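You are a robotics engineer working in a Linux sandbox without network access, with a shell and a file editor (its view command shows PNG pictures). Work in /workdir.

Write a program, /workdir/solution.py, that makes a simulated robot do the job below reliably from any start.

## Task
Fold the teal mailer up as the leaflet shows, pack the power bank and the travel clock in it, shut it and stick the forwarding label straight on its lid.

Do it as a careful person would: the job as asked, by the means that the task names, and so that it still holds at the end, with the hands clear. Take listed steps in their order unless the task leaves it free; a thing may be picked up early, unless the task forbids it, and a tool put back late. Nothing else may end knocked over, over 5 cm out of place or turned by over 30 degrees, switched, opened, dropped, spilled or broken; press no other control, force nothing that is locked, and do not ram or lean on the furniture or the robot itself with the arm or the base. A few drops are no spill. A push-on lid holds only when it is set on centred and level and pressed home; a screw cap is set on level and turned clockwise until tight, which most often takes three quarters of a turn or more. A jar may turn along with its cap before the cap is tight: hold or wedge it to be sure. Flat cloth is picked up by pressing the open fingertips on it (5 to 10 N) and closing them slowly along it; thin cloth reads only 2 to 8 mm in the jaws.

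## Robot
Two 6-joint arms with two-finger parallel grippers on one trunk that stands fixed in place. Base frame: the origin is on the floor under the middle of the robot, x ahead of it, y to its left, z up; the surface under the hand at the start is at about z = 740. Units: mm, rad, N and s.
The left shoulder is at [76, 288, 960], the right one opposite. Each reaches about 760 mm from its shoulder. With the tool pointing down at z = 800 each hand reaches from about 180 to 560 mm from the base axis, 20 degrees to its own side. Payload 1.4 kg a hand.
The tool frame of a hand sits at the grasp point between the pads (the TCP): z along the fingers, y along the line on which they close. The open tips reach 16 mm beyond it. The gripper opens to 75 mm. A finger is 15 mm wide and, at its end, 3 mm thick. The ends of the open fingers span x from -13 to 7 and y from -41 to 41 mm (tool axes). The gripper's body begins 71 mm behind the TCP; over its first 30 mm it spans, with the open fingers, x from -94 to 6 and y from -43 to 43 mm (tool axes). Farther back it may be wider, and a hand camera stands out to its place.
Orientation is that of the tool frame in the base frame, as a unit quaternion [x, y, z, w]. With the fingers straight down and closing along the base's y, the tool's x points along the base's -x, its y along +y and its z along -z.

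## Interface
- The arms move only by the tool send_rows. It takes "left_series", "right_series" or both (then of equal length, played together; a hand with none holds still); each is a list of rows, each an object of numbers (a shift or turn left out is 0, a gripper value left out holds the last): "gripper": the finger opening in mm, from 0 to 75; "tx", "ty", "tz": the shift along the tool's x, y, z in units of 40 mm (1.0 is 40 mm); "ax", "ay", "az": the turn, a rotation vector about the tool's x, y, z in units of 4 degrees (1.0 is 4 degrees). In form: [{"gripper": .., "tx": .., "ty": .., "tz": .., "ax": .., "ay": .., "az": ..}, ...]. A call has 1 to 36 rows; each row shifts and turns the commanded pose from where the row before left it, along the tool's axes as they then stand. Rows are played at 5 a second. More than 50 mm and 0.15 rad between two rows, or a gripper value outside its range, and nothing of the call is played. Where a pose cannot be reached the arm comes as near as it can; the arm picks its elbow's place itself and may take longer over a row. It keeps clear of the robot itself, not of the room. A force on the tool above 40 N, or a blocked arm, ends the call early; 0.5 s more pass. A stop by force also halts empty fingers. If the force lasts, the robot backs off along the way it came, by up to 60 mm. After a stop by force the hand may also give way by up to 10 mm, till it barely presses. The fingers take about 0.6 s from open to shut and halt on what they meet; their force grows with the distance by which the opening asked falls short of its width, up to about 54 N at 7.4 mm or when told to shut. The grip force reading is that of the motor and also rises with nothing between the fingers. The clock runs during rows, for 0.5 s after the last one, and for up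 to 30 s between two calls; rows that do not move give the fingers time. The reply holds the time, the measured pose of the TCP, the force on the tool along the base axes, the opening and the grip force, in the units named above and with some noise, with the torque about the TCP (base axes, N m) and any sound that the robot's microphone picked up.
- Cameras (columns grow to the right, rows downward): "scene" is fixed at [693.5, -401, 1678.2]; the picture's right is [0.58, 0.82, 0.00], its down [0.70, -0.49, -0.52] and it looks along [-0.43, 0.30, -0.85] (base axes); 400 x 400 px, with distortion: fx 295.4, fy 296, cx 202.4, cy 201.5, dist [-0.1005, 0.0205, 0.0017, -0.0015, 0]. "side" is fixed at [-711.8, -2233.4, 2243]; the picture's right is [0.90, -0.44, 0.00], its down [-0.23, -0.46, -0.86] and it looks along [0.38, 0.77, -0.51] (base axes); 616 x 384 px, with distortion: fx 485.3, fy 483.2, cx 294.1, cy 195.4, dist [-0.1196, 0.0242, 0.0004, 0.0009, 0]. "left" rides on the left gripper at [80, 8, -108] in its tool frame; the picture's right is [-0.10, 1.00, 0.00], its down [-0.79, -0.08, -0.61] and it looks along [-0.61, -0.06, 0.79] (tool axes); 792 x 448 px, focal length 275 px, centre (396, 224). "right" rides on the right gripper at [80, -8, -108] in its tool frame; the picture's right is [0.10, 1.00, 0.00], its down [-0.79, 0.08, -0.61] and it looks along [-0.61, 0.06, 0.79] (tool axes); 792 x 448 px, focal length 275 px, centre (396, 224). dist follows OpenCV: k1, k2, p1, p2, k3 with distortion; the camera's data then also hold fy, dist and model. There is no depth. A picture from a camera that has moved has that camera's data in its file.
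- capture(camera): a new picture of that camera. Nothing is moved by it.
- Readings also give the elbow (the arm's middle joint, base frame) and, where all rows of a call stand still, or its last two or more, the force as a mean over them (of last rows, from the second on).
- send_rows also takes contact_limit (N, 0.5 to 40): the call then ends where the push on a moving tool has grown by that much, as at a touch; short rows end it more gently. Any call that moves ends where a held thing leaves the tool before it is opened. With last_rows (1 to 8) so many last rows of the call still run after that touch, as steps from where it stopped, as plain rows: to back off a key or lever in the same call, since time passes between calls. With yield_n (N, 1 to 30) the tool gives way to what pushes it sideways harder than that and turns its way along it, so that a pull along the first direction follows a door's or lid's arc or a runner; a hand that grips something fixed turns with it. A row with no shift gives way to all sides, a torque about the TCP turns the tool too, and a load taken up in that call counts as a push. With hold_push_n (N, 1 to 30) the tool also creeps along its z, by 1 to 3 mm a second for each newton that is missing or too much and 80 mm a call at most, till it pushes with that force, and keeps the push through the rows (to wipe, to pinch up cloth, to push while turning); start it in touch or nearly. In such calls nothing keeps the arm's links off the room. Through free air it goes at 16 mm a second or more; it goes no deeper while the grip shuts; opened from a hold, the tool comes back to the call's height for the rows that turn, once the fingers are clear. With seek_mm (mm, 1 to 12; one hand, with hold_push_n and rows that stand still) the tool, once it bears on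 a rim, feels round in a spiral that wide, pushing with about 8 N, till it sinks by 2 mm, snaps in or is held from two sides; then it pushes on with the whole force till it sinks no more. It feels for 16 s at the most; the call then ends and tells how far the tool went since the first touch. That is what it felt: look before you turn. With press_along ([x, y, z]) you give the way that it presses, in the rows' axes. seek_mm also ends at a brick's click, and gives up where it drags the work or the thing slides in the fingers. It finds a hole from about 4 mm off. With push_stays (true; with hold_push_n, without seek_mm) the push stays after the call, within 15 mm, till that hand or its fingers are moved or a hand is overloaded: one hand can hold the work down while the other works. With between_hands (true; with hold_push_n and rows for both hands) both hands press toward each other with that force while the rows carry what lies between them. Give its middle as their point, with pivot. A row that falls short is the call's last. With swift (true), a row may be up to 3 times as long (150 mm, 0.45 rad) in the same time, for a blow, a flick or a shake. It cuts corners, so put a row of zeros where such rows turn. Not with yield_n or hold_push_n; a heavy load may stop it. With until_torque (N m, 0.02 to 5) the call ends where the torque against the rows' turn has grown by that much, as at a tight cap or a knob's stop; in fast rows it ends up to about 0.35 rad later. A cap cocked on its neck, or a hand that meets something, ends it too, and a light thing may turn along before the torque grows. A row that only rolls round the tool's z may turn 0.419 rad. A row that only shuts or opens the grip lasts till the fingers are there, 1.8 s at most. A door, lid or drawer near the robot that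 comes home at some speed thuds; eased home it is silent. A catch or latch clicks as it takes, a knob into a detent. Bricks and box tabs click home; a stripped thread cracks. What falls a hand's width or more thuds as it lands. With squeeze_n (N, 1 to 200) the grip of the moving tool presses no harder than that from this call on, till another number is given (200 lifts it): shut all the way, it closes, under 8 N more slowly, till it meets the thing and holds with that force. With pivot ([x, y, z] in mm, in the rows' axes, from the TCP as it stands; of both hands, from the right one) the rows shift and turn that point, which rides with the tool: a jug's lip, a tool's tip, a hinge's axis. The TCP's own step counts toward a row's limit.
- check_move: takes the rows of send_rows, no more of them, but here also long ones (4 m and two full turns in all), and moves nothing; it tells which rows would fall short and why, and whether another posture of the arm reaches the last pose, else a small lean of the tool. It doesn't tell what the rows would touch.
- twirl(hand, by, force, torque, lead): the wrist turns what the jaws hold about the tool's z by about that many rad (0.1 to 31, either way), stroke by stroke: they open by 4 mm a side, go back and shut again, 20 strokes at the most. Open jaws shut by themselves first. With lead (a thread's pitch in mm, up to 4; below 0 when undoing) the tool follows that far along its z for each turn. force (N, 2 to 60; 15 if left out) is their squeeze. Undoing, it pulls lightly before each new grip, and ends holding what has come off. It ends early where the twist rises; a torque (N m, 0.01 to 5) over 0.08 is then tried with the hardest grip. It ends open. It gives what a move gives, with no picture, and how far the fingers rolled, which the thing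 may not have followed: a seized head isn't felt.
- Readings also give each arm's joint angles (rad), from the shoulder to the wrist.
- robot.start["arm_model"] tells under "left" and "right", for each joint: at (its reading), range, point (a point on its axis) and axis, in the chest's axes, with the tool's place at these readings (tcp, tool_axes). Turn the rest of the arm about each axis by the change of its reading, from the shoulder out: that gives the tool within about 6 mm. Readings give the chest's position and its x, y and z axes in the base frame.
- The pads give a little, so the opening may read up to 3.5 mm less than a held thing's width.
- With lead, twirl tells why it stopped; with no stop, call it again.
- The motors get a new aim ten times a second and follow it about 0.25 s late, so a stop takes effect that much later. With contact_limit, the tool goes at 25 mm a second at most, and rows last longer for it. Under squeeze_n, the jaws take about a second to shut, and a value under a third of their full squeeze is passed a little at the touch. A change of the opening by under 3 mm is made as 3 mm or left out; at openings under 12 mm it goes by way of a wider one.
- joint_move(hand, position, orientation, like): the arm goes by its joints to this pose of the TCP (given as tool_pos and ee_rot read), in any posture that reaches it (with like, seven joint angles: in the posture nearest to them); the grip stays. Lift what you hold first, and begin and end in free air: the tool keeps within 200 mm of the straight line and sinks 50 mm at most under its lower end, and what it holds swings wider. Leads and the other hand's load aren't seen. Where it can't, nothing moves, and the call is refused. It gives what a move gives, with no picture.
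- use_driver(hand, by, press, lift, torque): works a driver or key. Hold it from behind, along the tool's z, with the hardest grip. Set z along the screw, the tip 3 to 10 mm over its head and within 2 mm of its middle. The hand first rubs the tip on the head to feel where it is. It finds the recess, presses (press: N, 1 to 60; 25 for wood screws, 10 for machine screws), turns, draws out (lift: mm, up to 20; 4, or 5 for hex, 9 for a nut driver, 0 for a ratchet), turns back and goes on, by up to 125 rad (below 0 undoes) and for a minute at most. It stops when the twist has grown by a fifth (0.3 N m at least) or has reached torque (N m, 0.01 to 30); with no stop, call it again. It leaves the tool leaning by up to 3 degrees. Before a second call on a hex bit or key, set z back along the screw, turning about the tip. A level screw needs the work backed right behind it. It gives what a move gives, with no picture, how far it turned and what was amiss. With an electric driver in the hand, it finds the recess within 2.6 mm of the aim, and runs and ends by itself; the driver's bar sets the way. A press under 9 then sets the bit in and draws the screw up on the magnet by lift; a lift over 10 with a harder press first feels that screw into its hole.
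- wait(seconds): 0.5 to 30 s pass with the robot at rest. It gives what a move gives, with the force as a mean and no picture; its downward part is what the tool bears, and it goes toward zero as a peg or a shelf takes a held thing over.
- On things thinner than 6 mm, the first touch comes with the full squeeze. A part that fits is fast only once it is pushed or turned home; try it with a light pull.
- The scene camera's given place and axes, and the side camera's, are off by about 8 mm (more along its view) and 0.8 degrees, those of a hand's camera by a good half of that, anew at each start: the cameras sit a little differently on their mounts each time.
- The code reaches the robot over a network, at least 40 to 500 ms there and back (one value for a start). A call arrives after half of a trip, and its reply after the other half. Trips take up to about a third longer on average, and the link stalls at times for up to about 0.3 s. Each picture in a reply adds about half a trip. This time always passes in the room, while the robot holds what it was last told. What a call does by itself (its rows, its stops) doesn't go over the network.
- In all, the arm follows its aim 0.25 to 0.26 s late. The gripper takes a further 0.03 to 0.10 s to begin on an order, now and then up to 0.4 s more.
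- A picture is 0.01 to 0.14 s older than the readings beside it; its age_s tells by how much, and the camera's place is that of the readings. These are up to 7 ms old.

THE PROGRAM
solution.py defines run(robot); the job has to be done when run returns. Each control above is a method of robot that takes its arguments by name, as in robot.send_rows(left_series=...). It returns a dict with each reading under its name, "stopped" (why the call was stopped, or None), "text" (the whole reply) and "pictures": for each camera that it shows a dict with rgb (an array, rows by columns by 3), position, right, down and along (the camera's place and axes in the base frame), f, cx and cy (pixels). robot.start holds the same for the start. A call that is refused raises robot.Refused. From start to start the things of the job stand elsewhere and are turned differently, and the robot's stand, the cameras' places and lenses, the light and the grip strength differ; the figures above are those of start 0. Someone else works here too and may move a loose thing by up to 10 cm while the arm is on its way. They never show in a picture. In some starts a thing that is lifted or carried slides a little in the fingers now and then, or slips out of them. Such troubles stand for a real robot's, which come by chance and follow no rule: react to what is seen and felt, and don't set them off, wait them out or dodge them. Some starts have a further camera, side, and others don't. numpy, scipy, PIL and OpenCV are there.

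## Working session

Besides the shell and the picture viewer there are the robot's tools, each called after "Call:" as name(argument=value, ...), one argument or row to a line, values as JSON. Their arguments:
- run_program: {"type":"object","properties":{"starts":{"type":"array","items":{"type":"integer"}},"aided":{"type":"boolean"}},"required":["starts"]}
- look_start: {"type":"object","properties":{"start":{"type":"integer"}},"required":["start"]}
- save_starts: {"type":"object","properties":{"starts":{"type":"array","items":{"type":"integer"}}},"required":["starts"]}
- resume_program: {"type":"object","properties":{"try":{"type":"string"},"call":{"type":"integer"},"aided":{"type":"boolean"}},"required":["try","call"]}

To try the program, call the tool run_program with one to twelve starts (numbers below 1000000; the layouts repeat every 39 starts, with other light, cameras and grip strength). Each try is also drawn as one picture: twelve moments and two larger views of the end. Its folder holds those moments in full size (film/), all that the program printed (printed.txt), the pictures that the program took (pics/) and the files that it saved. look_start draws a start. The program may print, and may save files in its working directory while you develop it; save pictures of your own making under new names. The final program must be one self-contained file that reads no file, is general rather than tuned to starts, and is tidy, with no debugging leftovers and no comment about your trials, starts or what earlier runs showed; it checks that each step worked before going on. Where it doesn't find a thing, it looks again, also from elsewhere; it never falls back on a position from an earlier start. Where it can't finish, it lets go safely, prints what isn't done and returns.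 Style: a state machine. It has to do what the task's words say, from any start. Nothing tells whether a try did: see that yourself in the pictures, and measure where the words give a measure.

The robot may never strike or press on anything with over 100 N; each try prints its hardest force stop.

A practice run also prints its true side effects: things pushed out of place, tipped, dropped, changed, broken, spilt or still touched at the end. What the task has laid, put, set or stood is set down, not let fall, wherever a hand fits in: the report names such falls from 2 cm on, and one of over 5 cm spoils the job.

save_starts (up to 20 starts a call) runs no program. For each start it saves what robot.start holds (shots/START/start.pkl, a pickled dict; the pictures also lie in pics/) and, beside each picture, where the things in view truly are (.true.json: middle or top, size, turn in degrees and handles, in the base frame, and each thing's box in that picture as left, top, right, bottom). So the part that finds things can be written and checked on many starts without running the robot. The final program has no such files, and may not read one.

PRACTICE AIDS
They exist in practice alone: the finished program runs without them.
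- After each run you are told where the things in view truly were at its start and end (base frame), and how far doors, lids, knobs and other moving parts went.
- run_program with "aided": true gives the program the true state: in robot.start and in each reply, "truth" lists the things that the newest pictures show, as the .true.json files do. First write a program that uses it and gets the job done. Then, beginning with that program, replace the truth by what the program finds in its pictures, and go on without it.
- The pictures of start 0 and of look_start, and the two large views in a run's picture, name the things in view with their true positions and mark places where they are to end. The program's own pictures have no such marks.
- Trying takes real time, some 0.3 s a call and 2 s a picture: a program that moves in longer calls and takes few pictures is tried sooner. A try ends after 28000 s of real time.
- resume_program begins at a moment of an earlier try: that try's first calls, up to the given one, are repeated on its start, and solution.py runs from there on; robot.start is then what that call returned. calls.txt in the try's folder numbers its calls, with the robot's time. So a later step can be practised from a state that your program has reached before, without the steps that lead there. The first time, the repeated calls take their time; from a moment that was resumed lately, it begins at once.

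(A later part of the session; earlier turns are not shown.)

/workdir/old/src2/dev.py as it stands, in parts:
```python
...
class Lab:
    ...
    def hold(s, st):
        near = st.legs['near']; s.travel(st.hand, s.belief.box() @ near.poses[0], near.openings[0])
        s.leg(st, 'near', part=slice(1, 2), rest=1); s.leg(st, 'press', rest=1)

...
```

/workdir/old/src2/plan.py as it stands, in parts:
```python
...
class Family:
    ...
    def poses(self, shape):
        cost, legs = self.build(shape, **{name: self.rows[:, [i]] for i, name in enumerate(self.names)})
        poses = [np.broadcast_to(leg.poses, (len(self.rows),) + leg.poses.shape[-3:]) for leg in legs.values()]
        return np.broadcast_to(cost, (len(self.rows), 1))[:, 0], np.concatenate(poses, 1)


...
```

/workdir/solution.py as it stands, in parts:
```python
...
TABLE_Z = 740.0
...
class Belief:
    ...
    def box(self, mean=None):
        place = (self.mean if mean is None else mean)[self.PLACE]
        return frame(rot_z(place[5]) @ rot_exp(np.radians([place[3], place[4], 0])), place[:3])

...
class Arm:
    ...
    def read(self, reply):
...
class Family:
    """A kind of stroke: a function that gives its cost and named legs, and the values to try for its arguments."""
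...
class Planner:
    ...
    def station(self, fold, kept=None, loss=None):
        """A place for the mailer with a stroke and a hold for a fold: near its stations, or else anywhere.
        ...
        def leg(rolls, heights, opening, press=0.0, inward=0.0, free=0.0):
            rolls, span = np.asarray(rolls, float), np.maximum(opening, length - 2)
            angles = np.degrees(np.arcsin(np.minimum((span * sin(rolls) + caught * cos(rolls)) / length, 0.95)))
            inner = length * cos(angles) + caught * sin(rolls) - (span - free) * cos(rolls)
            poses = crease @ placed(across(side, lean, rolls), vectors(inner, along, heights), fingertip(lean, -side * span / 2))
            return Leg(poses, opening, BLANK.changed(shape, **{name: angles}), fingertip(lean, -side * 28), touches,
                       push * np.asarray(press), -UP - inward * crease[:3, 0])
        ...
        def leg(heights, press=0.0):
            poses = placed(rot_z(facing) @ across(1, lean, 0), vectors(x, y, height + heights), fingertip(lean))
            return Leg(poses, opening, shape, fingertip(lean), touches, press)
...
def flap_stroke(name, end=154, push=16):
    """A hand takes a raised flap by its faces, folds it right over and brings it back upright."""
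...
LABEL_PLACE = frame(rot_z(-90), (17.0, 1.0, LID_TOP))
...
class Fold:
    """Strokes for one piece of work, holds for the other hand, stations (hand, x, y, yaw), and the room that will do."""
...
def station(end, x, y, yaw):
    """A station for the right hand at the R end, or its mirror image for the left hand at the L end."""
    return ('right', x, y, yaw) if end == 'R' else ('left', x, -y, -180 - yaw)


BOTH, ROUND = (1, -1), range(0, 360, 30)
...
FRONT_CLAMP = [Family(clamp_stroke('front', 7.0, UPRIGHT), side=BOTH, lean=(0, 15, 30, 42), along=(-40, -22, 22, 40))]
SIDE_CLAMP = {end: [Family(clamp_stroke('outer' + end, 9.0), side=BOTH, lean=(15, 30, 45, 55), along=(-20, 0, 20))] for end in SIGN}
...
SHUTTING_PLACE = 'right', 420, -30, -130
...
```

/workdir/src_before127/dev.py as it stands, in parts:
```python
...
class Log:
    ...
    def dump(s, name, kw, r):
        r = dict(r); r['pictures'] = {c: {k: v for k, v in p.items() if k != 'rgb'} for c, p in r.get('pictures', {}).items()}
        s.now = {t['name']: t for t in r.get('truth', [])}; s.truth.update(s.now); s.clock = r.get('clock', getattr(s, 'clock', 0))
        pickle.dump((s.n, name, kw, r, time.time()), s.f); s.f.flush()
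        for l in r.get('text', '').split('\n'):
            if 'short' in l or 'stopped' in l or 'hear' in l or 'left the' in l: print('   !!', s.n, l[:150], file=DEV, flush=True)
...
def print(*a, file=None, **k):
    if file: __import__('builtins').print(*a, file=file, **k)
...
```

```bash
cd /workdir && ls && wc -l src/*.py solution.py && awk 'length>136 {print FILENAME": "FNR": "length}' src/{geom,kin,model,body,edges,estimate,sight,motion,plan,strokes,repertoire,bench,job}.py
```

```text
PARTS
brief.sh
build.sh
dry.py
exp.py
exp_batch.py
last.sh
old
part.sh
pics
pics.py
runs
shots
show.sh
solution.py
src
src_before117
src_before123
src_before124
src_before125
src_before126
src_before127
start0
sum.sh
tmp
   288 src/bench.py
    57 src/body.py
   139 src/dev.py
   103 src/edges.py
   245 src/estimate.py
   165 src/geom.py
   726 src/job.py
   146 src/kin.py
   150 src/model.py
   173 src/motion.py
   394 src/plan.py
    65 src/repertoire.py
   161 src/sight.py
   383 src/strokes.py
  3056 solution.py
  6251 total
src/strokes.py: 338: 146
src/strokes.py: 342: 152
src/repertoire.py: 23: 147
src/repertoire.py: 32: 146
src/repertoire.py: 33: 142
src/repertoire.py: 42: 147
src/repertoire.py: 48: 139
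src/repertoire.py: 50: 144
src/repertoire.py: 51: 139
src/repertoire.py: 55: 139
src/repertoire.py: 64: 145
src/bench.py: 280: 138
src/job.py: 175: 148
src/job.py: 577: 143
```

```bash
cd /workdir && cat build.sh && for s in "strokes 336 343" "repertoire 15 70" "bench 278 282" "job 173 177" "job 575 579"; do set -- $s; echo "--- $1"; sed -n "$2,$3p" src/$1.py; done
```

```text
#!/bin/bash
# usage: build.sh        dev build (PARTS + dev + exp.py);  build.sh final: PARTS only
cd /workdir; for p in $(cat PARTS); do cat src/$p.py; done > solution.py
[ "$1" = final ] || cat src/dev.py exp.py >> solution.py
python3 -c "import ast;ast.parse(open('/workdir/solution.py').read())"
--- strokes
        return 0.05 * np.abs(lean) + 0.05 * np.abs(along), {
            'near': on_tuck(lid, [tuck, tuck], np.array([14, 10]), back=[50, 0]),
            'over': on_tuck(lid + np.linspace(0, give - 2, 5), np.linspace(tuck, 96, 5), inward=[0, 1.5, 3.5, 5, 5], down=[0, 0.5, 0.5, 0, -0.5]),
            'shut': on_tuck(lid + give, [(96 + bend) / 2, bend], inward=4.5),
            'swing': on_tuck(np.linspace(lid + give, 50, 4)[1:], np.full(3, bend), inward=[4, 3.5, 3], down=1.2),
            'lower': on_tuck([56, 63, 69], np.full(3, bend), inward=3, down=1.2),
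            'press': on_lid([71, 74, 82, 92, 92], [58, 72, 80, 80, 80], [span, span + 6, 72, 72, 72], inward=[1.5, 0, 0, 0, 0], down=[3, 3.5, 4, 5, 8]),
            'leave': on_lid([90, 90], 80, 72, back=[12, 70])}
--- repertoire


BOTH, ROUND = (1, -1), range(0, 360, 30)
FLAT = ['floor'] + [name + end for name in ('outer', 'top', 'inner') for end in SIGN]
FIRST_EAR, FLAT_PLACE = 'front_earL', (400, -40, -119)
UPRIGHT = 88.5

DRAGS = [Family(press_stroke(BLANK.names, push=6.0), x=[x], y=[y], facing=ROUND, lean=(5, 20))
         for x, y in ((-180, 0), (-120, 0), (-45, 0), (45, 0), (120, 0), (180, 0), (0, -20), (-40, 90), (40, 90), (-45, 175), (45, 175), (0, 245))]
FLAP_HOLD = [Family(press_stroke(FLAT, opening=50.0, push=10.0), x=(80, 120), y=[0], facing=ROUND, lean=(10, 25))]
FRONT_CLAMP = [Family(clamp_stroke('front', 7.0, UPRIGHT), side=BOTH, lean=(0, 15, 30, 42), along=(-40, -22, 22, 40))]
SIDE_CLAMP = {end: [Family(clamp_stroke('outer' + end, 9.0), side=BOTH, lean=(15, 30, 45, 55), along=(-20, 0, 20))] for end in SIGN}
TRAY_CLAMP = FRONT_CLAMP + SIDE_CLAMP['R'] + SIDE_CLAMP['L']

RAISE_EAR = Fold([Family(pinch_stroke(FIRST_EAR), side=BOTH, lean=(0, 10, 20), along=[78])], [], ('left', *FLAT_PLACE))
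RAISE_FRONT = Fold([Family(wall_stroke(FIRST_EAR, 104, 52), side=[1], lean=[40], along=[98], slope=[45], middle=[0], last=[0])],
                   FLAP_HOLD, ('left', *FLAT_PLACE))
FOLD_FRONT = Fold([Family(flap_stroke('front'), side=BOTH, lean=(20, 30, 40, 50), along=(-50, -25, 25, 50))], [], ('right', *FLAT_PLACE), ample=7)
RAISE_BACK, FOLD_BACK = (Fold([Family(wall_stroke('back_ear' + end, *angles, aloft=True), side=[-s], lean=range(-38, -13, 6), along=[100 * s],
                                      slope=[50], middle=[0], last=[-25]) for end, s in SIGN.items()],
                              FRONT_CLAMP, ('right', 430, 10, -123), ample=4.5) for angles in ((108, 52), (156, 92)))
NUDGE = Fold([Family(nudge_stroke(end), lean=(20, 35, 50, 60), slope=(50, 65, 80, 90), twist=ROUND) for end in SIGN], FRONT_CLAMP,
             *(station(end, 420, 20, yaw) for end in SIGN for yaw in (-90, -120)), ample=6)
FOLD_EAR, FLATTEN, ROLL, CURL = {}, {}, {}, {}
for END, S in SIGN.items():
    FOLD_EAR['back_ear' + END] = Fold(
        [Family(poke_stroke('back_ear' + END, 160, sink=0.5), up=[S], along=(76 * S, 82 * S), lean=(35, 45, 55),
                twist=S * np.array([90, 120, 270, 300]), first=(-20, -5, 10), last=(15, 30))], FRONT_CLAMP, station(END, 420, 20, -122), ample=4.5)
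    FOLD_EAR['front_ear' + END] = Fold(
        [Family(poke_stroke('front_ear' + END, 156), up=BOTH, along=[-90 * S], lean=(20, 32, 45, 58), twist=ROUND,
                first=(-35, -20, -5), last=(15, 30, 45))], FRONT_CLAMP, station(END, 420, 20, -106))
    FLATTEN[END] = Fold([Family(flatten_stroke('wing' + END), side=BOTH, lean=range(-45, 46, 15), along=[185 * S], slope=(0, 20, 40))],
                        FRONT_CLAMP, station(END, 420, 20, -90), station(END, 420, 20, -122))
    ROLL[END] = Fold([Family(roll_stroke(END), side=BOTH, lean=(10, 20, 30), along=(-15, 0, 15))], FRONT_CLAMP, station(END, 420, 20, -90))
    CURL[END] = Fold([Family(curl_stroke('wing' + END), side=BOTH, lean=(-50, -35, -20, 0, 20, 35, 50), along=[165 * S],
                             first=(-35, -20, 0), last=(0, 12))], SIDE_CLAMP['L' if END == 'R' else 'R'], station(END, 430, 0, -130), ample=4.5)
BEND_TUCK = Fold([Family(tuck_stroke(), side=BOTH, lean=range(-45, 46, 15), along=(-25, 0, 25), slope=(3, 15, 30), back=(10, 20, 30, 40))],
                 TRAY_CLAMP, station('L', 430, 10, -133), station('R', 430, 10, -133))
SHUTTING_PLACE = 'right', 420, -30, -130
SHUT = Fold([Family(close_stroke(), side=BOTH, lean=range(-30, 31, 15), along=(-25, 0, 25))], [], SHUTTING_PLACE)
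PRESS_LID = Fold([Family(press_stroke(BLANK.names, WALL, 40.0, 12.0), x=[0], y=[-38], facing=ROUND, lean=(0, 15, 30))], [], SHUTTING_PLACE)

SLOT, PACKING_PLACE, PACKING_LEANS = 28.5, ('right', 420, 20, -92), (30, 35)
LEVEL_GRIP = dict(facing=BOTH, tilt=(0, 5, -5), skew=(0, 10, -10), along=[0])
ANY_GRIP = dict(facing=BOTH, lean=(-10, 10, 25, 35, 45, 52), tilt=(0, 5, -5, 10, -10), skew=range(-27, 28, 9), along=(0, 15, -15))
PARKING = np.array(list(itertools.product(range(290, 531, 40), range(-520, -279, 30), [TABLE_Z])))

LABEL_HOLD = 'side', 'lean', 'along'
LABEL_GRIP = dict(side=BOTH, lean=range(-60, 61, 10), slope=(25, 35, 45, 55, 62, 68, 73), along=(42, -42))
PIN, *DABS = ([Family(press_stroke(BLANK.names, WALL), x=[LABEL_PLACE[0, 3] + x], y=[LABEL_PLACE[1, 3] + y], facing=ROUND, lean=(0, 15, 30, 45))]
              for x, y in ((0, 12), (0, -24), (-40, -24), (40, -24), (40, 24), (-40, 24)))
--- bench
            poses = box_at(np.r_[[start], track]) @ leg.poses[-1]
            steps = np.diff(apply(poses, leg.point), axis=0)
            forces = leg.forces[-1] - friction * leg.forces[-1, 2] * steps / np.maximum(np.linalg.norm(steps, axis=1, keepdims=True), 1.5)
            presses[hold.hand] = self.rig.along(hold.hand, self.belief.box() @ np.r_[hold.legs['near'].poses[1:], leg.poses],
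                                                0, np.r_[[0 * UP], leg.forces], leg.point)
--- job
        """Look for a thing where it was last seen, then all over the table."""
        last = (430, 350 if thing is self.label else -300, TABLE_Z) if thing.pose is None else thing.pose[:3, 3]
        places = sorted(itertools.product((320, 560), range(-440, 441, 220), [TABLE_Z]), key=lambda place: np.linalg.norm(np.subtract(place, last)))
        for target in np.array([last, last] + places):
            hand = max(self.free_hands, key=lambda hand: SIDE[hand] * target[1])
--- job
        edge = inverse(self.belief.box()) @ self.label.pose @ frame(None, (LABEL[0] - OVERHANG) * X)
        shape, best = BLANK.changed(self.belief.shape, lid=90), {}
        for stroke in self.planner.strokes([Family(peel_stroke(edge), **LABEL_GRIP)], self.belief.box(), shape, ['left'], count=40, limit=400):
            stroke.cost += 8 * max(self.tries[self.label_hold(stroke)] - 1, 0)
            best.setdefault(self.label_hold(stroke), stroke)
```

```bash
cd /workdir && ./build.sh final && cp solution.py tmp/sol_before_wrap.py && cp -r src src_before128 && python3 - <<'E'
def sub(f,a,b):
    p=f'/workdir/src/{f}.py'; s=open(p).read(); assert s.count(a)==1,(f,a,s.count(a)); open(p,'w').write(s.replace(a,b))
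sub('strokes',"np.linspace(tuck, 96, 5), inward=[0, 1.5","np.linspace(tuck, 96, 5),\n                            inward=[0, 1.5")
sub('strokes',"[span, span + 6, 72, 72, 72], inward=","[span, span + 6, 72, 72, 72],\n                            inward=")
sub('repertoire',"(180, 0), (0, -20), (-40, 90)","(180, 0),\n                      (0, -20), (-40, 90)")
sub('repertoire',"""FOLD_FRONT = Fold([Family(flap_stroke('front'), side=BOTH, lean=(20, 30, 40, 50), along=(-50, -25, 25, 50))], [], ('right'""","""FOLD_FRONT = Fold([Family(flap_stroke('front'), side=BOTH, lean=(20, 30, 40, 50), along=(-50, -25, 25, 50))],\n                  [], ('right'""")
sub('repertoire',"""lean=range(-38, -13, 6), along=[100 * s],
                                      slope=[50]""","""lean=range(-38, -13, 6),
                                      along=[100 * s], slope=[50]""")
sub('repertoire',"last=(15, 30))], FRONT_CLAMP, station(END, 420, 20, -122)","last=(15, 30))],\n        FRONT_CLAMP, station(END, 420, 20, -122)")
sub('repertoire',"along=(-15, 0, 15))], FRONT_CLAMP,","along=(-15, 0, 15))],\n                     FRONT_CLAMP,")
sub('repertoire',"last=(0, 12))], SIDE_CLAMP[","last=(0, 12))],\n                     SIDE_CLAMP[")
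sub('repertoire',"along=(-25, 0, 25), slope=(3, 15, 30)","along=(-25, 0, 25),\n                         slope=(3, 15, 30)")
sub('repertoire',"lean=(0, 15, 30))], [], SHUTTING_PLACE)","lean=(0, 15, 30))],\n                 [], SHUTTING_PLACE)")
sub('repertoire',"y=[LABEL_PLACE[1, 3] + y], facing=ROUND","y=[LABEL_PLACE[1, 3] + y],\n                      facing=ROUND")
sub('bench',"""            presses[hold.hand] = self.rig.along(hold.hand, self.belief.box() @ np.r_[hold.legs['near'].poses[1:], leg.poses],
                                                0,""","""            presses[hold.hand] = self.rig.along(hold.hand, self.belief.box() @ np.r_[hold.legs['near'].poses[1:], leg.poses],
                                                0,""")
sub('bench',"            forces = leg.forces[-1] - friction * leg.forces[-1, 2] * steps / np.maximum(np.linalg.norm(steps, axis=1, keepdims=True), 1.5)",
 "            forces = (leg.forces[-1]\n                      - friction * leg.forces[-1, 2] * steps / np.maximum(np.linalg.norm(steps, axis=1, keepdims=True), 1.5))")
sub('job',"[TABLE_Z]), key=lambda place: np.linalg.norm(np.subtract(place, last)))","[TABLE_Z]),\n                        key=lambda place: np.linalg.norm(np.subtract(place, last)))")
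sub('job',"self.belief.box(), shape, ['left'], count=40, limit=400):","self.belief.box(), shape, ['left'],\n                                           count=40, limit=400):")
E
./build.sh final && python3 -c "
import ast
a=ast.dump(ast.parse(open('solution.py').read()));b=ast.dump(ast.parse(open('tmp/sol_before_wrap.py').read()));print('same AST',a==b)"; awk 'length>136' solution.py | wc -l; md5sum solution.py; head -30 solution.py; grep -nE "truth|open\(|pickle|np\.load|imwrite|TODO|debug" solution.py
```

```text
same AST True
0
2db790f2088a832f51324e194cfeaf11  solution.py
"""Fold a card mailer, pack a power bank and a travel clock in it, shut it and label it.

The mailer is modelled as hinged panels. Its place, its crease angles and the errors of both arms are fitted to the edges
that the hand cameras see. A planner picks for each fold a place, a hold and a stroke that have room, and the state machine
Job, at the end of the file, works through the steps and checks each one before it goes on.
"""
import enum
import itertools
import re
from collections import Counter, namedtuple
from contextlib import contextmanager, suppress
from copy import copy

import cv2
import numpy as np
from scipy import ndimage
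from scipy.optimize import least_squares, minimize
from scipy.sparse import csgraph, csr_matrix
from scipy.spatial.transform import Rotation
from scipy.stats import siegelslopes

TABLE_Z = 740.0
CARD = 2.8
HANDS = ('left', 'right')
SIDE = {'left': 1, 'right': -1}
OTHER = {'left': 'right', 'right': 'left'}
X, Y, UP = np.eye(3)


class Setback(Exception):
```

```bash
cd /workdir && sed -n 1,330p src/job.py
```

```text
# ---------------------------------------------------------------- the job

class State(enum.Enum):
    SURVEY = 'finding the things'
    RAISE_EAR = 'raising a front ear'
    RAISE_FRONT = 'raising the front wall'
    FOLD_FRONT = 'folding the front wall'
    FOLD_BACK = 'folding the back wall'
    FOLD_EARS = 'folding the ears'
    ROLL_SIDES = 'rolling in the sides'
    PACK = 'packing the power bank and the travel clock'
    BEND_TUCK = 'folding the tuck flap'
    CURL_WINGS = 'folding the wings'
    SHUT = 'shutting the lid'
    PEEL_LABEL = 'peeling off the label'
    LAY_LABEL = 'laying the label on the lid'
    PRESS_LABEL = 'pressing the label down'
    FINISH = 'checking the parcel'
    RECOVER = 'letting go and looking again'
    GIVE_UP = 'giving up'
    DONE = 'done'


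class Job(Bench):
    """The state machine. Each state checks its own goal: it moves on if that is met, else works and comes up again."""
    MOST_VISITS = 14

    def __init__(self, robot):
        super().__init__(robot)
        self.troubles = Setback, robot.Refused, ValueError
        self.state = self.pending = State.SURVEY
        self.visits, self.tries, self.staged = Counter(), Counter(), None
        self.items = [Thing('power bank', (46, 88, 17), 'white', 8), Thing('travel clock', (54, 72, 18), 'red', 7)]
        self.label = Thing('forwarding label', (*2 * LABEL, 0), 'white', 0)
        self.rolled, self.parked, self.packed, self.outcomes = set(), set(), {}, {}

    def run(self):
        while self.state is not State.DONE:
            self.state = self.step(self.state)

    def step(self, state):
        self.visits[state] += 1
        if state not in (State.RECOVER, State.GIVE_UP):
            self.pending = state
        if self.visits[state] > self.MOST_VISITS * (1 + (state is State.RECOVER)):
            return State.GIVE_UP
        try:
            return getattr(self, state.name.lower())()
        except self.troubles as trouble:
            print(f'While {state.value}: {trouble}.')
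            return State.DONE if state is State.GIVE_UP else State.RECOVER

    def measure(self, name, bar):
        """The angle of a crease, known well enough to tell on which side of a bar it lies."""
        if self.inspect(name, np.clip(abs(self.belief.angle(name) - bar) / 2.5, 3.5, 6)):
            return self.belief.angle(name)
        for guess in self.outcomes.get(name, [self.belief.angle(name)]):
            self.belief.expect(name, guess, 25)
            if self.inspect(name, 5):
                return self.belief.angle(name)
        raise Setback(f'cannot make out how the {name} stands')

    def short(self, name, least):
        """Whether a crease needs more work; each finished try lowers the bar a little."""
        least -= 3 * self.tries[name]
        return self.measure(name, least) < least

    def expect(self, **angles):
        """A stroke is about to bring creases to some angles, or may fail to."""
        for name, angle in angles.items():
            self.outcomes[name] = self.belief.angle(name), angle
            self.belief.expect(name, angle, max(12, np.ptp(self.outcomes[name]) / 4))

    def site(self, fold, loss=None):
        """A place with room for a fold, a stroke and a hold for it; items that are in the way are set aside."""
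        loose = [item for item in self.unpacked if item.name not in self.parked]
        with self.planner.ignoring(item.name for item in loose):
            place, work, hold = self.planner.station(fold, self.hold, loss)
            swept = [rim_at(place, work.shapes)]
            if loose and not self.belief.lies_at(place):
                swept.append(rim_at(self.planner.passage(place), self.belief.shape))
        for item in loose:
            gaps = [item.block.gaps(points).min() for points in swept]
            gaps += [(item.block.gaps(stroke.balls[0]) - Bulk.RADII).min() for stroke in (work, hold) if stroke]
            if min(gaps) < 18:
                self.pick(item, ANY_GRIP)
                self.set_aside()
        return place, work, hold

    def stage(self, fold, loss=None):
        """Bring the mailer to where a fold has room and hold it there. Gives the stroke for it, another if it comes up again."""
        if fold is self.staged and self.latest:
            self.planner.failures[self.latest.key] += 1
        self.staged, self.latest = fold, None
        place, work, hold = self.site(fold, loss)
        for _ in range(12):
            if self.belief.lies_at(place):
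                break
            if self.belief.angle('front') > 70:
                self.carry(place, TRAY_CLAMP if len(self.rolled) == 2 else FRONT_CLAMP, hold)
            else:
                self.drag(place)
                place, work, hold = self.site(fold)
        else:
            raise Setback('the mailer will not go to its place')
        if hold:
            self.take(hold)
            self.bear()
        else:
            self.release()
            self.stand_back([OTHER[work.hand]])
        return self.choose(fold.works, work.hand, work)

    # ---- finding things

    @property
    def unpacked(self):
        return [item for item in self.items if item.name not in self.packed]

    def survey(self):
        shots = self.overview()
        self.belief.put((400, 25, -90), 150, 100)
        if not (self.locate(shots[2], 150, range(0, 360, 30)) and self.locate(shots[3], 50, [0])):
            raise Setback('the mailer was not found')
        for shot in shots[:2] + shots[4:]:
            self.learn([shot], reaches=(24, 16, 10, 6))
        self.chart(shots)
        for hand in HANDS:
            self.stand_back([OTHER[hand]])
            weights, closer = np.zeros(Belief.SIZE), []
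            weights[Belief.ARM[hand]] = 1 / ArmModel.SPREAD
            for _ in range(5):
                target = apply(self.belief.box(), self.planner.random.uniform((-90, -70, 0), (90, 90, 0)))
                outlooks = self.outlooks([hand], target, lambda shot: self.belief.gain(shot, weights), distance=(150, 230), count=12)
                closer.append(self.view(outlooks))
                self.notice(closer[-1], 0.3, 0.1)
            self.belief.see_fingertips(closer + [shot for shot in shots if shot.hand == hand])
        self.chart(shots)
        for thing in self.items + [self.label]:
            if thing.pose is None:
                self.seek(thing)
                self.chart(shots)
        return State.RAISE_EAR

    def chart(self, shots):
        """Note where the things are, and where the table is bare."""
        for shot in shots:
            self.belief.aim(shot, self.belief.mean)
        for thing in self.items + [self.label]:
            self.spot(thing, shots)
        self.planner.ground = Ground(shots, self.belief.box() @ BLANK.frames(self.belief.shape), self.planner.blocks.values())

    def spot(self, thing, shots):
        """Look in some pictures for an item on the table, or for the label on its feeder, with its x axis pointing off it."""
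        grounds = [(FEEDER_TOP, 'dark')] if thing is self.label else [(TABLE_Z, 'table')]
        matches = [(*match, shot) for shot in shots for ground in grounds for match in thing.find(shot, *ground)]
        if not matches:
            return False
        _, pose, shot = min(matches, key=lambda match: match[0])
        if thing is self.label:
            sides = np.array([[(way * x, y, 0) for x in (50, 70, 90) for y in (-30, 0, 30)] for way in BOTH])
            dark = Colours(sample(shot.image, shot.pixels(apply(pose, sides)))).dark.mean(1)
            thing.pose = pose @ frame(rot_z(180 * dark.argmin()))
            self.planner.blocks['feeder'] = Block(thing.pose @ frame(None, (-49, 0, -38)), (60, 60, 38))
        else:
            thing.put(pose)
            self.planner.blocks[thing.name] = thing.block
        return True

    def seek(self, thing):
        """Look for a thing where it was last seen, then all over the table."""
        last = (430, 350 if thing is self.label else -300, TABLE_Z) if thing.pose is None else thing.pose[:3, 3]
        places = sorted(itertools.product((320, 560), range(-440, 441, 220), [TABLE_Z]),
                        key=lambda place: np.linalg.norm(np.subtract(place, last)))
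        for target in np.array([last, last] + places):
            hand = max(self.free_hands, key=lambda hand: SIDE[hand] * target[1])
            self.stand_back([OTHER[hand]])
            if self.spot(thing, [self.gaze(hand, target)]):
                return
        raise Setback(f'the {thing.name} was not found')

    def review(self):
        """Look over the table again."""
        shots = self.overview()
        close = shots[len(shots) // 3:]
        if self.belief.angle('lid') > 60:
            self.eye_lid(close)
        if not any([self.notice(shot) for shot in close]):
            raise Setback('the mailer does not look as it should')
        for item in self.unpacked:
            self.spot(item, shots)

    def eye_lid(self, shots):
        """Tell by its silhouette whether the lid is ajar, since the walls alone show the same edges as a shut lid."""
        def misfit(angles):
            shape = BLANK.changed(self.belief.shape, lid=angles[0], tuck=angles[1], **wings)
            return cover(shots, shape, [self.belief.place])[0] * (1.04 if angles[0] == 90 else 1)
        wings = dict(wingL=89, wingR=89)
        lid, tuck = min(zip(range(90, -11, -20), (89, 100, 75, 75, 70, 55)), key=misfit)
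        self.belief.lock(tuck=tuck, **wings)
        if lid < 90:
            self.belief.expect('lid', lid, 8)
            self.belief.expect('tuck', tuck, 12)

    # ---- folding the tray

    def raise_ear(self):
        if not self.short(FIRST_EAR, 19):
            return State.RAISE_FRONT
        stroke = self.stage(RAISE_EAR)
        self.approach(stroke)
        self.expect(**{FIRST_EAR: 20})
        self.leg(stroke, 'press', rest=2)
        self.leg(stroke, 'shut', rest=3, squeeze_n=13)
        self.leg(stroke, 'roll', angle=7, rest=2)
        self.leg(stroke, 'open', rest=1)
        self.leg(stroke, 'leave', squeeze_n=200)
        self.look(stroke.hand, 4, 1.5)
        return State.RAISE_EAR

    def bite(self, stroke, **angles):
        """Take a flap by its faces."""
        self.approach(stroke)
        self.expect(**angles)
        self.leg(stroke, 'in', step=6, rest=1)
        self.leg(stroke, 'shut', rest=3)
        self.shut_on(stroke.hand, 1, 5)

    def swing(self, stroke, iron, **angles):
        """Fold a bitten flap over, iron its crease for some seconds, and ease it back to where it will stay."""
        self.expect(**angles)
        self.leg(stroke, 'over', step=9, rest=1)
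        if iron:
            self.press(stroke, 'iron', rest=1)
            self.rig.pause(iron)
        self.leg(stroke, 'back', step=8, rest=2)
        self.rig.grip(stroke.hand, 36)
        self.leg(stroke, 'leave')
        self.look(stroke.hand, 10, 3)

    def raise_front(self):
        if not self.short('front', 36):
            return State.FOLD_FRONT
        if self.short(FIRST_EAR, 17):
            return State.RAISE_EAR
        stroke = self.stage(RAISE_FRONT)
        self.bite(stroke, **{FIRST_EAR: 25})
        self.release()
        self.stand_back([OTHER[stroke.hand]])
        self.swing(stroke, 0, front=45)
        return State.RAISE_FRONT

    def fold_front(self):
        if not self.short('front', 82) and self.tries['front']:
            return State.FOLD_BACK
        stroke = self.stage(FOLD_FRONT)
        self.bite(stroke)
        self.swing(stroke, 8, front=90, front_earL=-20, front_earR=-20)
        self.tries['front'] += 1
        return State.FOLD_FRONT

    def cramped(self, fold):
        """Whether a fold has little or no room anywhere."""
        try:
            return self.site(fold)[1].margin < Planner.SNUG
        except NoRoom:
            return True

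    def fold_back(self):
        """Where the flat lid leaves no room to iron the crease, the wall is raised half way first."""
        if not self.short('back', 80) and self.tries['back']:
            return State.FOLD_EARS
        half = self.belief.angle('back') < 30 and self.cramped(FOLD_BACK) and not self.cramped(RAISE_BACK)
        stroke = self.stage(RAISE_BACK if half else FOLD_BACK)
        ear, other = ('back_ear' + end for end in 'RL'[::int(np.sign(stroke.values['along'][0]))])
        if stroke.legs['in'].raised:
            self.steer(frame(None, 30 * UP))
            self.belief.lift(24, 4)
        self.bite(stroke, **{ear: 10})
        self.belief.lift(0, 0)
        stroke.reshape(BLANK.changed(self.belief.shape, back=stroke.shapes[0, BLANK.index['back']]))
        goals = {self.hold.hand: self.anchor, stroke.hand: self.belief.box() @ stroke.legs['shut'].poses}
        self.rig.play({hand: self.rig.along(hand, goal, step=8) for hand, goal in goals.items()}, rest=2)
        self.release()
        self.stand_back([OTHER[stroke.hand]])
        self.swing(stroke, 0 if half else 8, back=45 if half else 86, **{ear: 0, other: 0 if half else -14})
        self.tries['back'] += not half
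        return State.FOLD_BACK

    def poke(self, fold, **angles):
        stroke = self.stage(fold)
        self.approach(stroke)
        self.expect(**angles)
        self.follow(stroke, 'over')
        self.leg(stroke, 'back', step=8)
        self.leg(stroke, 'leave')
        self.belief.loosen(0, 0, 4)
        self.look(stroke.hand)

    def lying(self, end):
        """Whether a side still lies on the table."""
        return sum(map(self.belief.angle, side_panels(end)[:3])) < LYING

    def open_ear(self, ends):
        """An ear, at some ends, that would be in the way of its side."""
        return next((ear for ear in sorted(FOLD_EAR) if ear[-1] in ends and self.lying(ear[-1]) and self.short(ear, 80)), None)

    def fold_ears(self):
        ear = self.open_ear('LR')
        if ear is None:
            return State.ROLL_SIDES
        wing = {'wing' + ear[-1]: self.belief.angle('wing' + ear[-1])} if ear.startswith('back') else {}
        self.poke(FOLD_EAR[ear], **{ear: 88}, **wing)
        self.tries[ear] += 1
        return State.FOLD_EARS

    def roll_sides(self):
        end = next((end for end in 'LR' if end not in self.rolled), None)
        if end is None:
            return State.PACK
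        if self.rig.clicks >= 2:
            self.belief.lock(front=89.5, back=89.5, **dict(zip(side_panels(end), (89.5, 82, 97.5, 89.5, 89.5))))
            self.rolled.add(end)
            self.rig.clicks = 0
            self.look(ROLL[end].stations[0][0], 6, 2)
        elif self.open_ear(end):
            return State.FOLD_EARS
        elif self.measure('wing' + end, 9) > 9:
```

Call:
run_program(
  starts=[200,201,202,203,204,205,206,207,208,209,210,211],
  aided=false,
)

```text
start 200: the program ran to its end; ended at 1727 s after 762 calls; force stops 0; side effects: none; picture: runs/128_start200/film.png
truly, at the start (base frame, mm): teal mailer middle [384.0, 2.0, 741.0], turned -111.0 degrees; power bank middle [559.0, -241.0, 748.0], turned -22.0 degrees; teal mailer inside top [388.0, 1.0, 743.0], turned -111.0 degrees; travel clock middle [378.0, -275.0, 749.0], turned 93.0 degrees; forwarding label middle [374.0, 431.0, 815.0], turned -105.0 degrees; teal mailer right wall top middle [328.0, -142.0, 741.0], turned to 0.0 degrees (shut 90.0, open 0.0); teal mailer right inner wall middle [316.0, -174.0, 741.0], turned to 0.0 degrees (shut 90.0, open 0.0); teal mailer left front ear middle [343.0, 136.0, 741.0], turned to -0.0 degrees (shut 90.0, open 0.0); teal mailer right outer wall middle [341.0, -110.0, 741.0], turned to -0.0 degrees (shut 90.0, open 0.0); teal mailer front wall middle [303.0, 34.0, 741.0], turned to 0.0 degrees (shut 90.0, open 0.0); teal mailer right back ear middle [425.0, -132.0, 741.0], turned to 0.0 degrees (shut 90.0, open 0.0); teal mailer left outer wall middle [428.0, 114.0, 741.0], turned to -0.0 degrees (shut 90.0, open 0.0); teal mailer left wall top middle [440.0, 147.0, 741.0], turned to 0.0 degrees (shut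 90.0, open 0.0); teal mailer right front ear middle [264.0, -69.0, 741.0], turned to -0.0 degrees (shut 90.0, open 0.0); teal mailer left inner wall middle [453.0, 179.0, 741.0], turned to 0.0 degrees (shut 90.0, open 0.0); teal mailer right lid wing middle [511.0, -154.0, 741.0], turned to 0.0 degrees (shut 90.0, open 0.0)
truly, at the end (base frame, mm): teal mailer middle [421.0, 10.0, 741.0], turned -131.0 degrees; power bank middle [441.0, 29.0, 751.0], turned -130.0 degrees; teal mailer inside top [424.0, 8.0, 743.0], turned -131.0 degrees; travel clock middle [406.0, -22.0, 752.0], turned 49.0 degrees; forwarding label middle [410.0, -2.0, 804.0], turned -132.0 degrees; label feeder middle [420.0, 419.0, 777.0], turned -105.0 degrees; teal mailer right wall top middle [365.0, -53.0, 805.0], turned to 83.4 degrees (shut 90.0, open 0.0); teal mailer right back ear middle [388.0, -74.0, 771.0], turned to 89.5 degrees (shut 90.0, open 0.0); teal mailer right outer wall middle [363.0, -56.0, 773.0], turned to 89.6 degrees (shut 90.0, open 0.0); teal mailer right inner wall middle [367.0, -51.0, 774.0], turned to 95.9 degrees (shut 90.0, open 0.0); teal mailer right lid wing middle [371.0, -48.0, 779.0], turned to 89.1 degrees (shut 90.0, open 0.0); teal mailer right front ear middle [341.0, -32.0, 772.0], turned to 89.5 degrees (shut 90.0, open 0.0); teal mailer front wall middle [379.0, 48.0, 773.0], turned to 89.4 degrees (shut 90.0, open 0.0); teal mailer tuck flap middle [381.0, 46.0, 772.0], turned to 88.2 degrees (shut 90.0, open 0.0); teal mailer left front ear middle [454.0, 95.0, 772.0], turned to 89.5 degrees (shut 90.0, open 0.0); teal mailer left wall top middle [478.0, 74.0, 805.0], turned to 83.2 degrees (shut 90.0, open 0.0)
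truly, parts that move: teal mailer right wall top turns from 90 (shut) to 0 (open) degrees: 0 at the start, -0.2 to 98.7 on the way, 83.4 at the end; teal mailer right inner wall turns from 90 (shut) to 0 (open) degrees: 0 at the start, 0 to 110.1 on the way, 95.9 at the end; teal mailer left front ear turns from 90 (shut) to 0 (open) degrees: -0 at the start, -53.1 to 172 on the way, 89.5 at the end; teal mailer right outer wall turns from 90 (shut) to 0 (open) degrees: -0 at the start, -0.1 to 90.4 on the way, 89.6 at the end; teal mailer front wall turns from 90 (shut) to 0 (open) degrees: 0 at the start, 0 to 154.9 on the way, 89.4 at the end; teal mailer right back ear turns from 90 (shut) to 0 (open) degrees: 0 at the start, -27.8 to 159.7 on the way, 89.5 at the end; teal mailer left outer wall turns from 90 (shut) to 0 (open) degrees: -0 at the start, -0.2 to 90.4 on the way, 89.6 at the end; teal mailer left wall top turns from 90 (shut) to 0 (open) degrees: 0 at the start, -0.1 to 99 on the way, 83.2 at the end

start 201: the program ran to its end; ended at 1937 s after 784 calls; force stops 0; side effects: none; picture: runs/128_start201/film.png
truly, at the start (base frame, mm): teal mailer middle [368.0, -40.0, 741.0], turned -69.0 degrees; power bank middle [574.0, -422.0, 748.0], turned 136.0 degrees; teal mailer inside top [372.0, -38.0, 743.0], turned -69.0 degrees; travel clock middle [410.0, -395.0, 749.0], turned -167.0 degrees; forwarding label middle [415.0, 307.0, 815.0], turned -52.0 degrees; teal mailer left front ear middle [248.0, 31.0, 741.0], turned to -0.0 degrees (shut 90.0, open 0.0); teal mailer left outer wall middle [325.0, 72.0, 741.0], turned to -0.0 degrees (shut 90.0, open 0.0); teal mailer left wall top middle [312.0, 105.0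, 741.0], turned to -0.0 degrees (shut 90.0, open 0.0); teal mailer front wall middle [287.0, -71.0, 741.0], turned to 0.0 degrees (shut 90.0, open 0.0); teal mailer left inner wall middle [300.0, 137.0, 741.0], turned to 0.0 degrees (shut 90.0, open 0.0); teal mailer right front ear middle [328.0, -174.0, 741.0], turned to -0.0 degrees (shut 90.0, open 0.0); teal mailer right inner wall middle [437.0, -216.0, 741.0], turned to 0.0 degrees (shut 90.0, open 0.0); teal mailer left back ear middle [409.0, 94.0, 741.0], turned to 0.0 degrees (shut 90.0, open 0.0); teal mailer right wall top middle [425.0, -184.0, 741.0], turned to -0.0 degrees (shut 90.0, open 0.0); teal mailer right outer wall middle [412.0, -151.0, 741.0], turned to -0.0 degrees (shut 90.0, open 0.0); teal mailer back wall middle [451.0, -8.0, 741.0], turned to -0.0 degrees (shut 90.0, open 0.0)
truly, at the end (base frame, mm): teal mailer middle [424.0, -24.0, 741.0], turned -131.0 degrees; power bank middle [448.0, -5.0, 751.0], turned 48.0 degrees; teal mailer inside top [427.0, -27.0, 743.0], turned -131.0 degrees; travel clock middle [409.0, -56.0, 752.0], turned -129.0 degrees; forwarding label middle [413.0, -36.0, 804.0], turned -129.0 degrees; label feeder middle [451.0, 334.0, 777.0], turned -53.0 degrees; teal mailer right wall top middle [368.0, -89.0, 805.0], turned to 81.8 degrees (shut 90.0, open 0.0); teal mailer right back ear middle [392.0, -109.0, 771.0], turned to 89.5 degrees (shut 90.0, open 0.0); teal mailer right outer wall middle [366.0, -91.0, 773.0], turned to 89.6 degrees (shut 90.0, open 0.0); teal mailer right inner wall middle [371.0, -86.0, 774.0], turned to 97.5 degrees (shut 90.0, open 0.0); teal mailer right lid wing middle [374.0, -83.0, 779.0], turned to 89.1 degrees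 (shut 90.0, open 0.0); teal mailer right front ear middle [344.0, -68.0, 772.0], turned to 89.5 degrees (shut 90.0, open 0.0); teal mailer lid middle [424.0, -24.0, 802.0], turned to 91.3 degrees (shut 90.0, open 0.0); teal mailer left front ear middle [455.0, 61.0, 772.0], turned to 89.5 degrees (shut 90.0, open 0.0); teal mailer front wall middle [381.0, 13.0, 773.0], turned to 89.3 degrees (shut 90.0, open 0.0); teal mailer tuck flap middle [383.0, 11.0, 772.0], turned to 88.3 degrees (shut 90.0, open 0.0)
truly, parts that move: teal mailer left front ear turns from 90 (shut) to 0 (open) degrees: -0 at the start, -53.7 to 172 on the way, 89.5 at the end; teal mailer left outer wall turns from 90 (shut) to 0 (open) degrees: -0 at the start, -0.1 to 90.4 on the way, 89.7 at the end; teal mailer left wall top turns from 90 (shut) to 0 (open) degrees: -0 at the start, -0.1 to 80.8 on the way, 76.8 at the end; teal mailer front wall turns from 90 (shut) to 0 (open) degrees: 0 at the start, 0 to 155.1 on the way, 89.3 at the end; teal mailer left inner wall turns from 90 (shut) to 0 (open) degrees: 0 at the start, -0.1 to 112.5 on the way, 102.4 at the end; teal mailer right front ear turns from 90 (shut) to 0 (open) degrees: -0 at the start, -53.8 to 172 on the way, 89.5 at the end; teal mailer right inner wall turns from 90 (shut) to 0 (open) degrees: 0 at the start, 0 to 110.8 on the way, 97.5 at the end; teal mailer left back ear turns from 90 (shut) to 0 (open) degrees: 0 at the start, -28.7 to 160.8 on the way, 89.5 at the end

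start 202: the program ran to its end; ended at 2043 s after 856 calls; force stops 0; side effects: none; picture: runs/128_start202/film.png
truly, at the start (base frame, mm): teal mailer middle [417.0, 8.0, 741.0], turned -67.0 degrees; power bank middle [436.0, -331.0, 748.0], turned -121.0 degrees; teal mailer inside top [421.0, 9.0, 743.0], turned -67.0 degrees; travel clock middle [243.0, -221.0, 749.0], turned 133.0 degrees; forwarding label middle [430.0, 365.0, 815.0], turned -106.0 degrees; teal mailer left front ear middle [294.0, 74.0, 741.0], turned to -0.0 degrees (shut 90.0, open 0.0); teal mailer left outer wall middle [369.0, 118.0, 741.0], turned to -0.0 degrees (shut 90.0, open 0.0); teal mailer left wall top middle [355.0, 150.0, 741.0], turned to 0.0 degrees (shut 90.0, open 0.0); teal mailer right front ear middle [381.0, -128.0, 741.0], turned to -0.0 degrees (shut 90.0, open 0.0); teal mailer front wall middle [337.0, -27.0, 741.0], turned to 0.0 degrees (shut 90.0, open 0.0); teal mailer left inner wall middle [342.0, 181.0, 741.0], turned to 0.0 degrees (shut 90.0, open 0.0); teal mailer left back ear middle [453.0, 143.0, 741.0], turned to 0.0 degrees (shut 90.0, open 0.0); teal mailer right wall top middle [479.0, -134.0, 741.0], turned to 0.0 degrees (shut 90.0, open 0.0); teal mailer right inner wall middle [492.0, -166.0, 741.0], turned to 0.0 degrees (shut 90.0, open 0.0); teal mailer right outer wall middle [465.0, -102.0, 741.0], turned to -0.0 degrees (shut 90.0, open 0.0); teal mailer back wall middle [498.0, 43.0, 741.0], turned to -0.0 degrees (shut 90.0, open 0.0)
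truly, at the end (base frame, mm): teal mailer middle [426.0, 9.0, 741.0], turned -128.0 degrees; power bank middle [452.0, 29.0, 751.0], turned -130.0 degrees; teal mailer inside top [429.0, 6.0, 743.0], turned -128.0 degrees; travel clock middle [413.0, -19.0, 752.0], turned 52.0 degrees; forwarding label middle [414.0, 0.0, 804.0], turned -128.0 degrees; label feeder middle [476.0, 352.0, 777.0], turned -106.0 degrees; teal mailer right wall top middle [374.0, -58.0, 805.0], turned to 87.9 degrees (shut 90.0, open 0.0); teal mailer right outer wall middle [372.0, -61.0, 773.0], turned to 89.6 degrees (shut 90.0, open 0.0); teal mailer right back ear middle [398.0, -77.0, 771.0], turned to 89.5 degrees (shut 90.0, open 0.0); teal mailer right inner wall middle [376.0, -55.0, 774.0], turned to 91.4 degrees (shut 90.0, open 0.0); teal mailer right lid wing middle [379.0, -53.0, 779.0], turned to 89.1 degrees (shut 90.0, open 0.0); teal mailer right front ear middle [349.0, -39.0, 772.0], turned to 89.5 degrees (shut 90.0, open 0.0); teal mailer front wall middle [381.0, 44.0, 773.0], turned to 89.4 degrees (shut 90.0, open 0.0); teal mailer left front ear middle [454.0, 95.0, 772.0], turned to 89.5 degrees (shut 90.0, open 0.0); teal mailer tuck flap middle [384.0, 42.0, 772.0], turned to 88.2 degrees (shut 90.0, open 0.0); teal mailer left wall top middle [479.0, 76.0, 805.0], turned to 85.8 degrees (shut 90.0, open 0.0)
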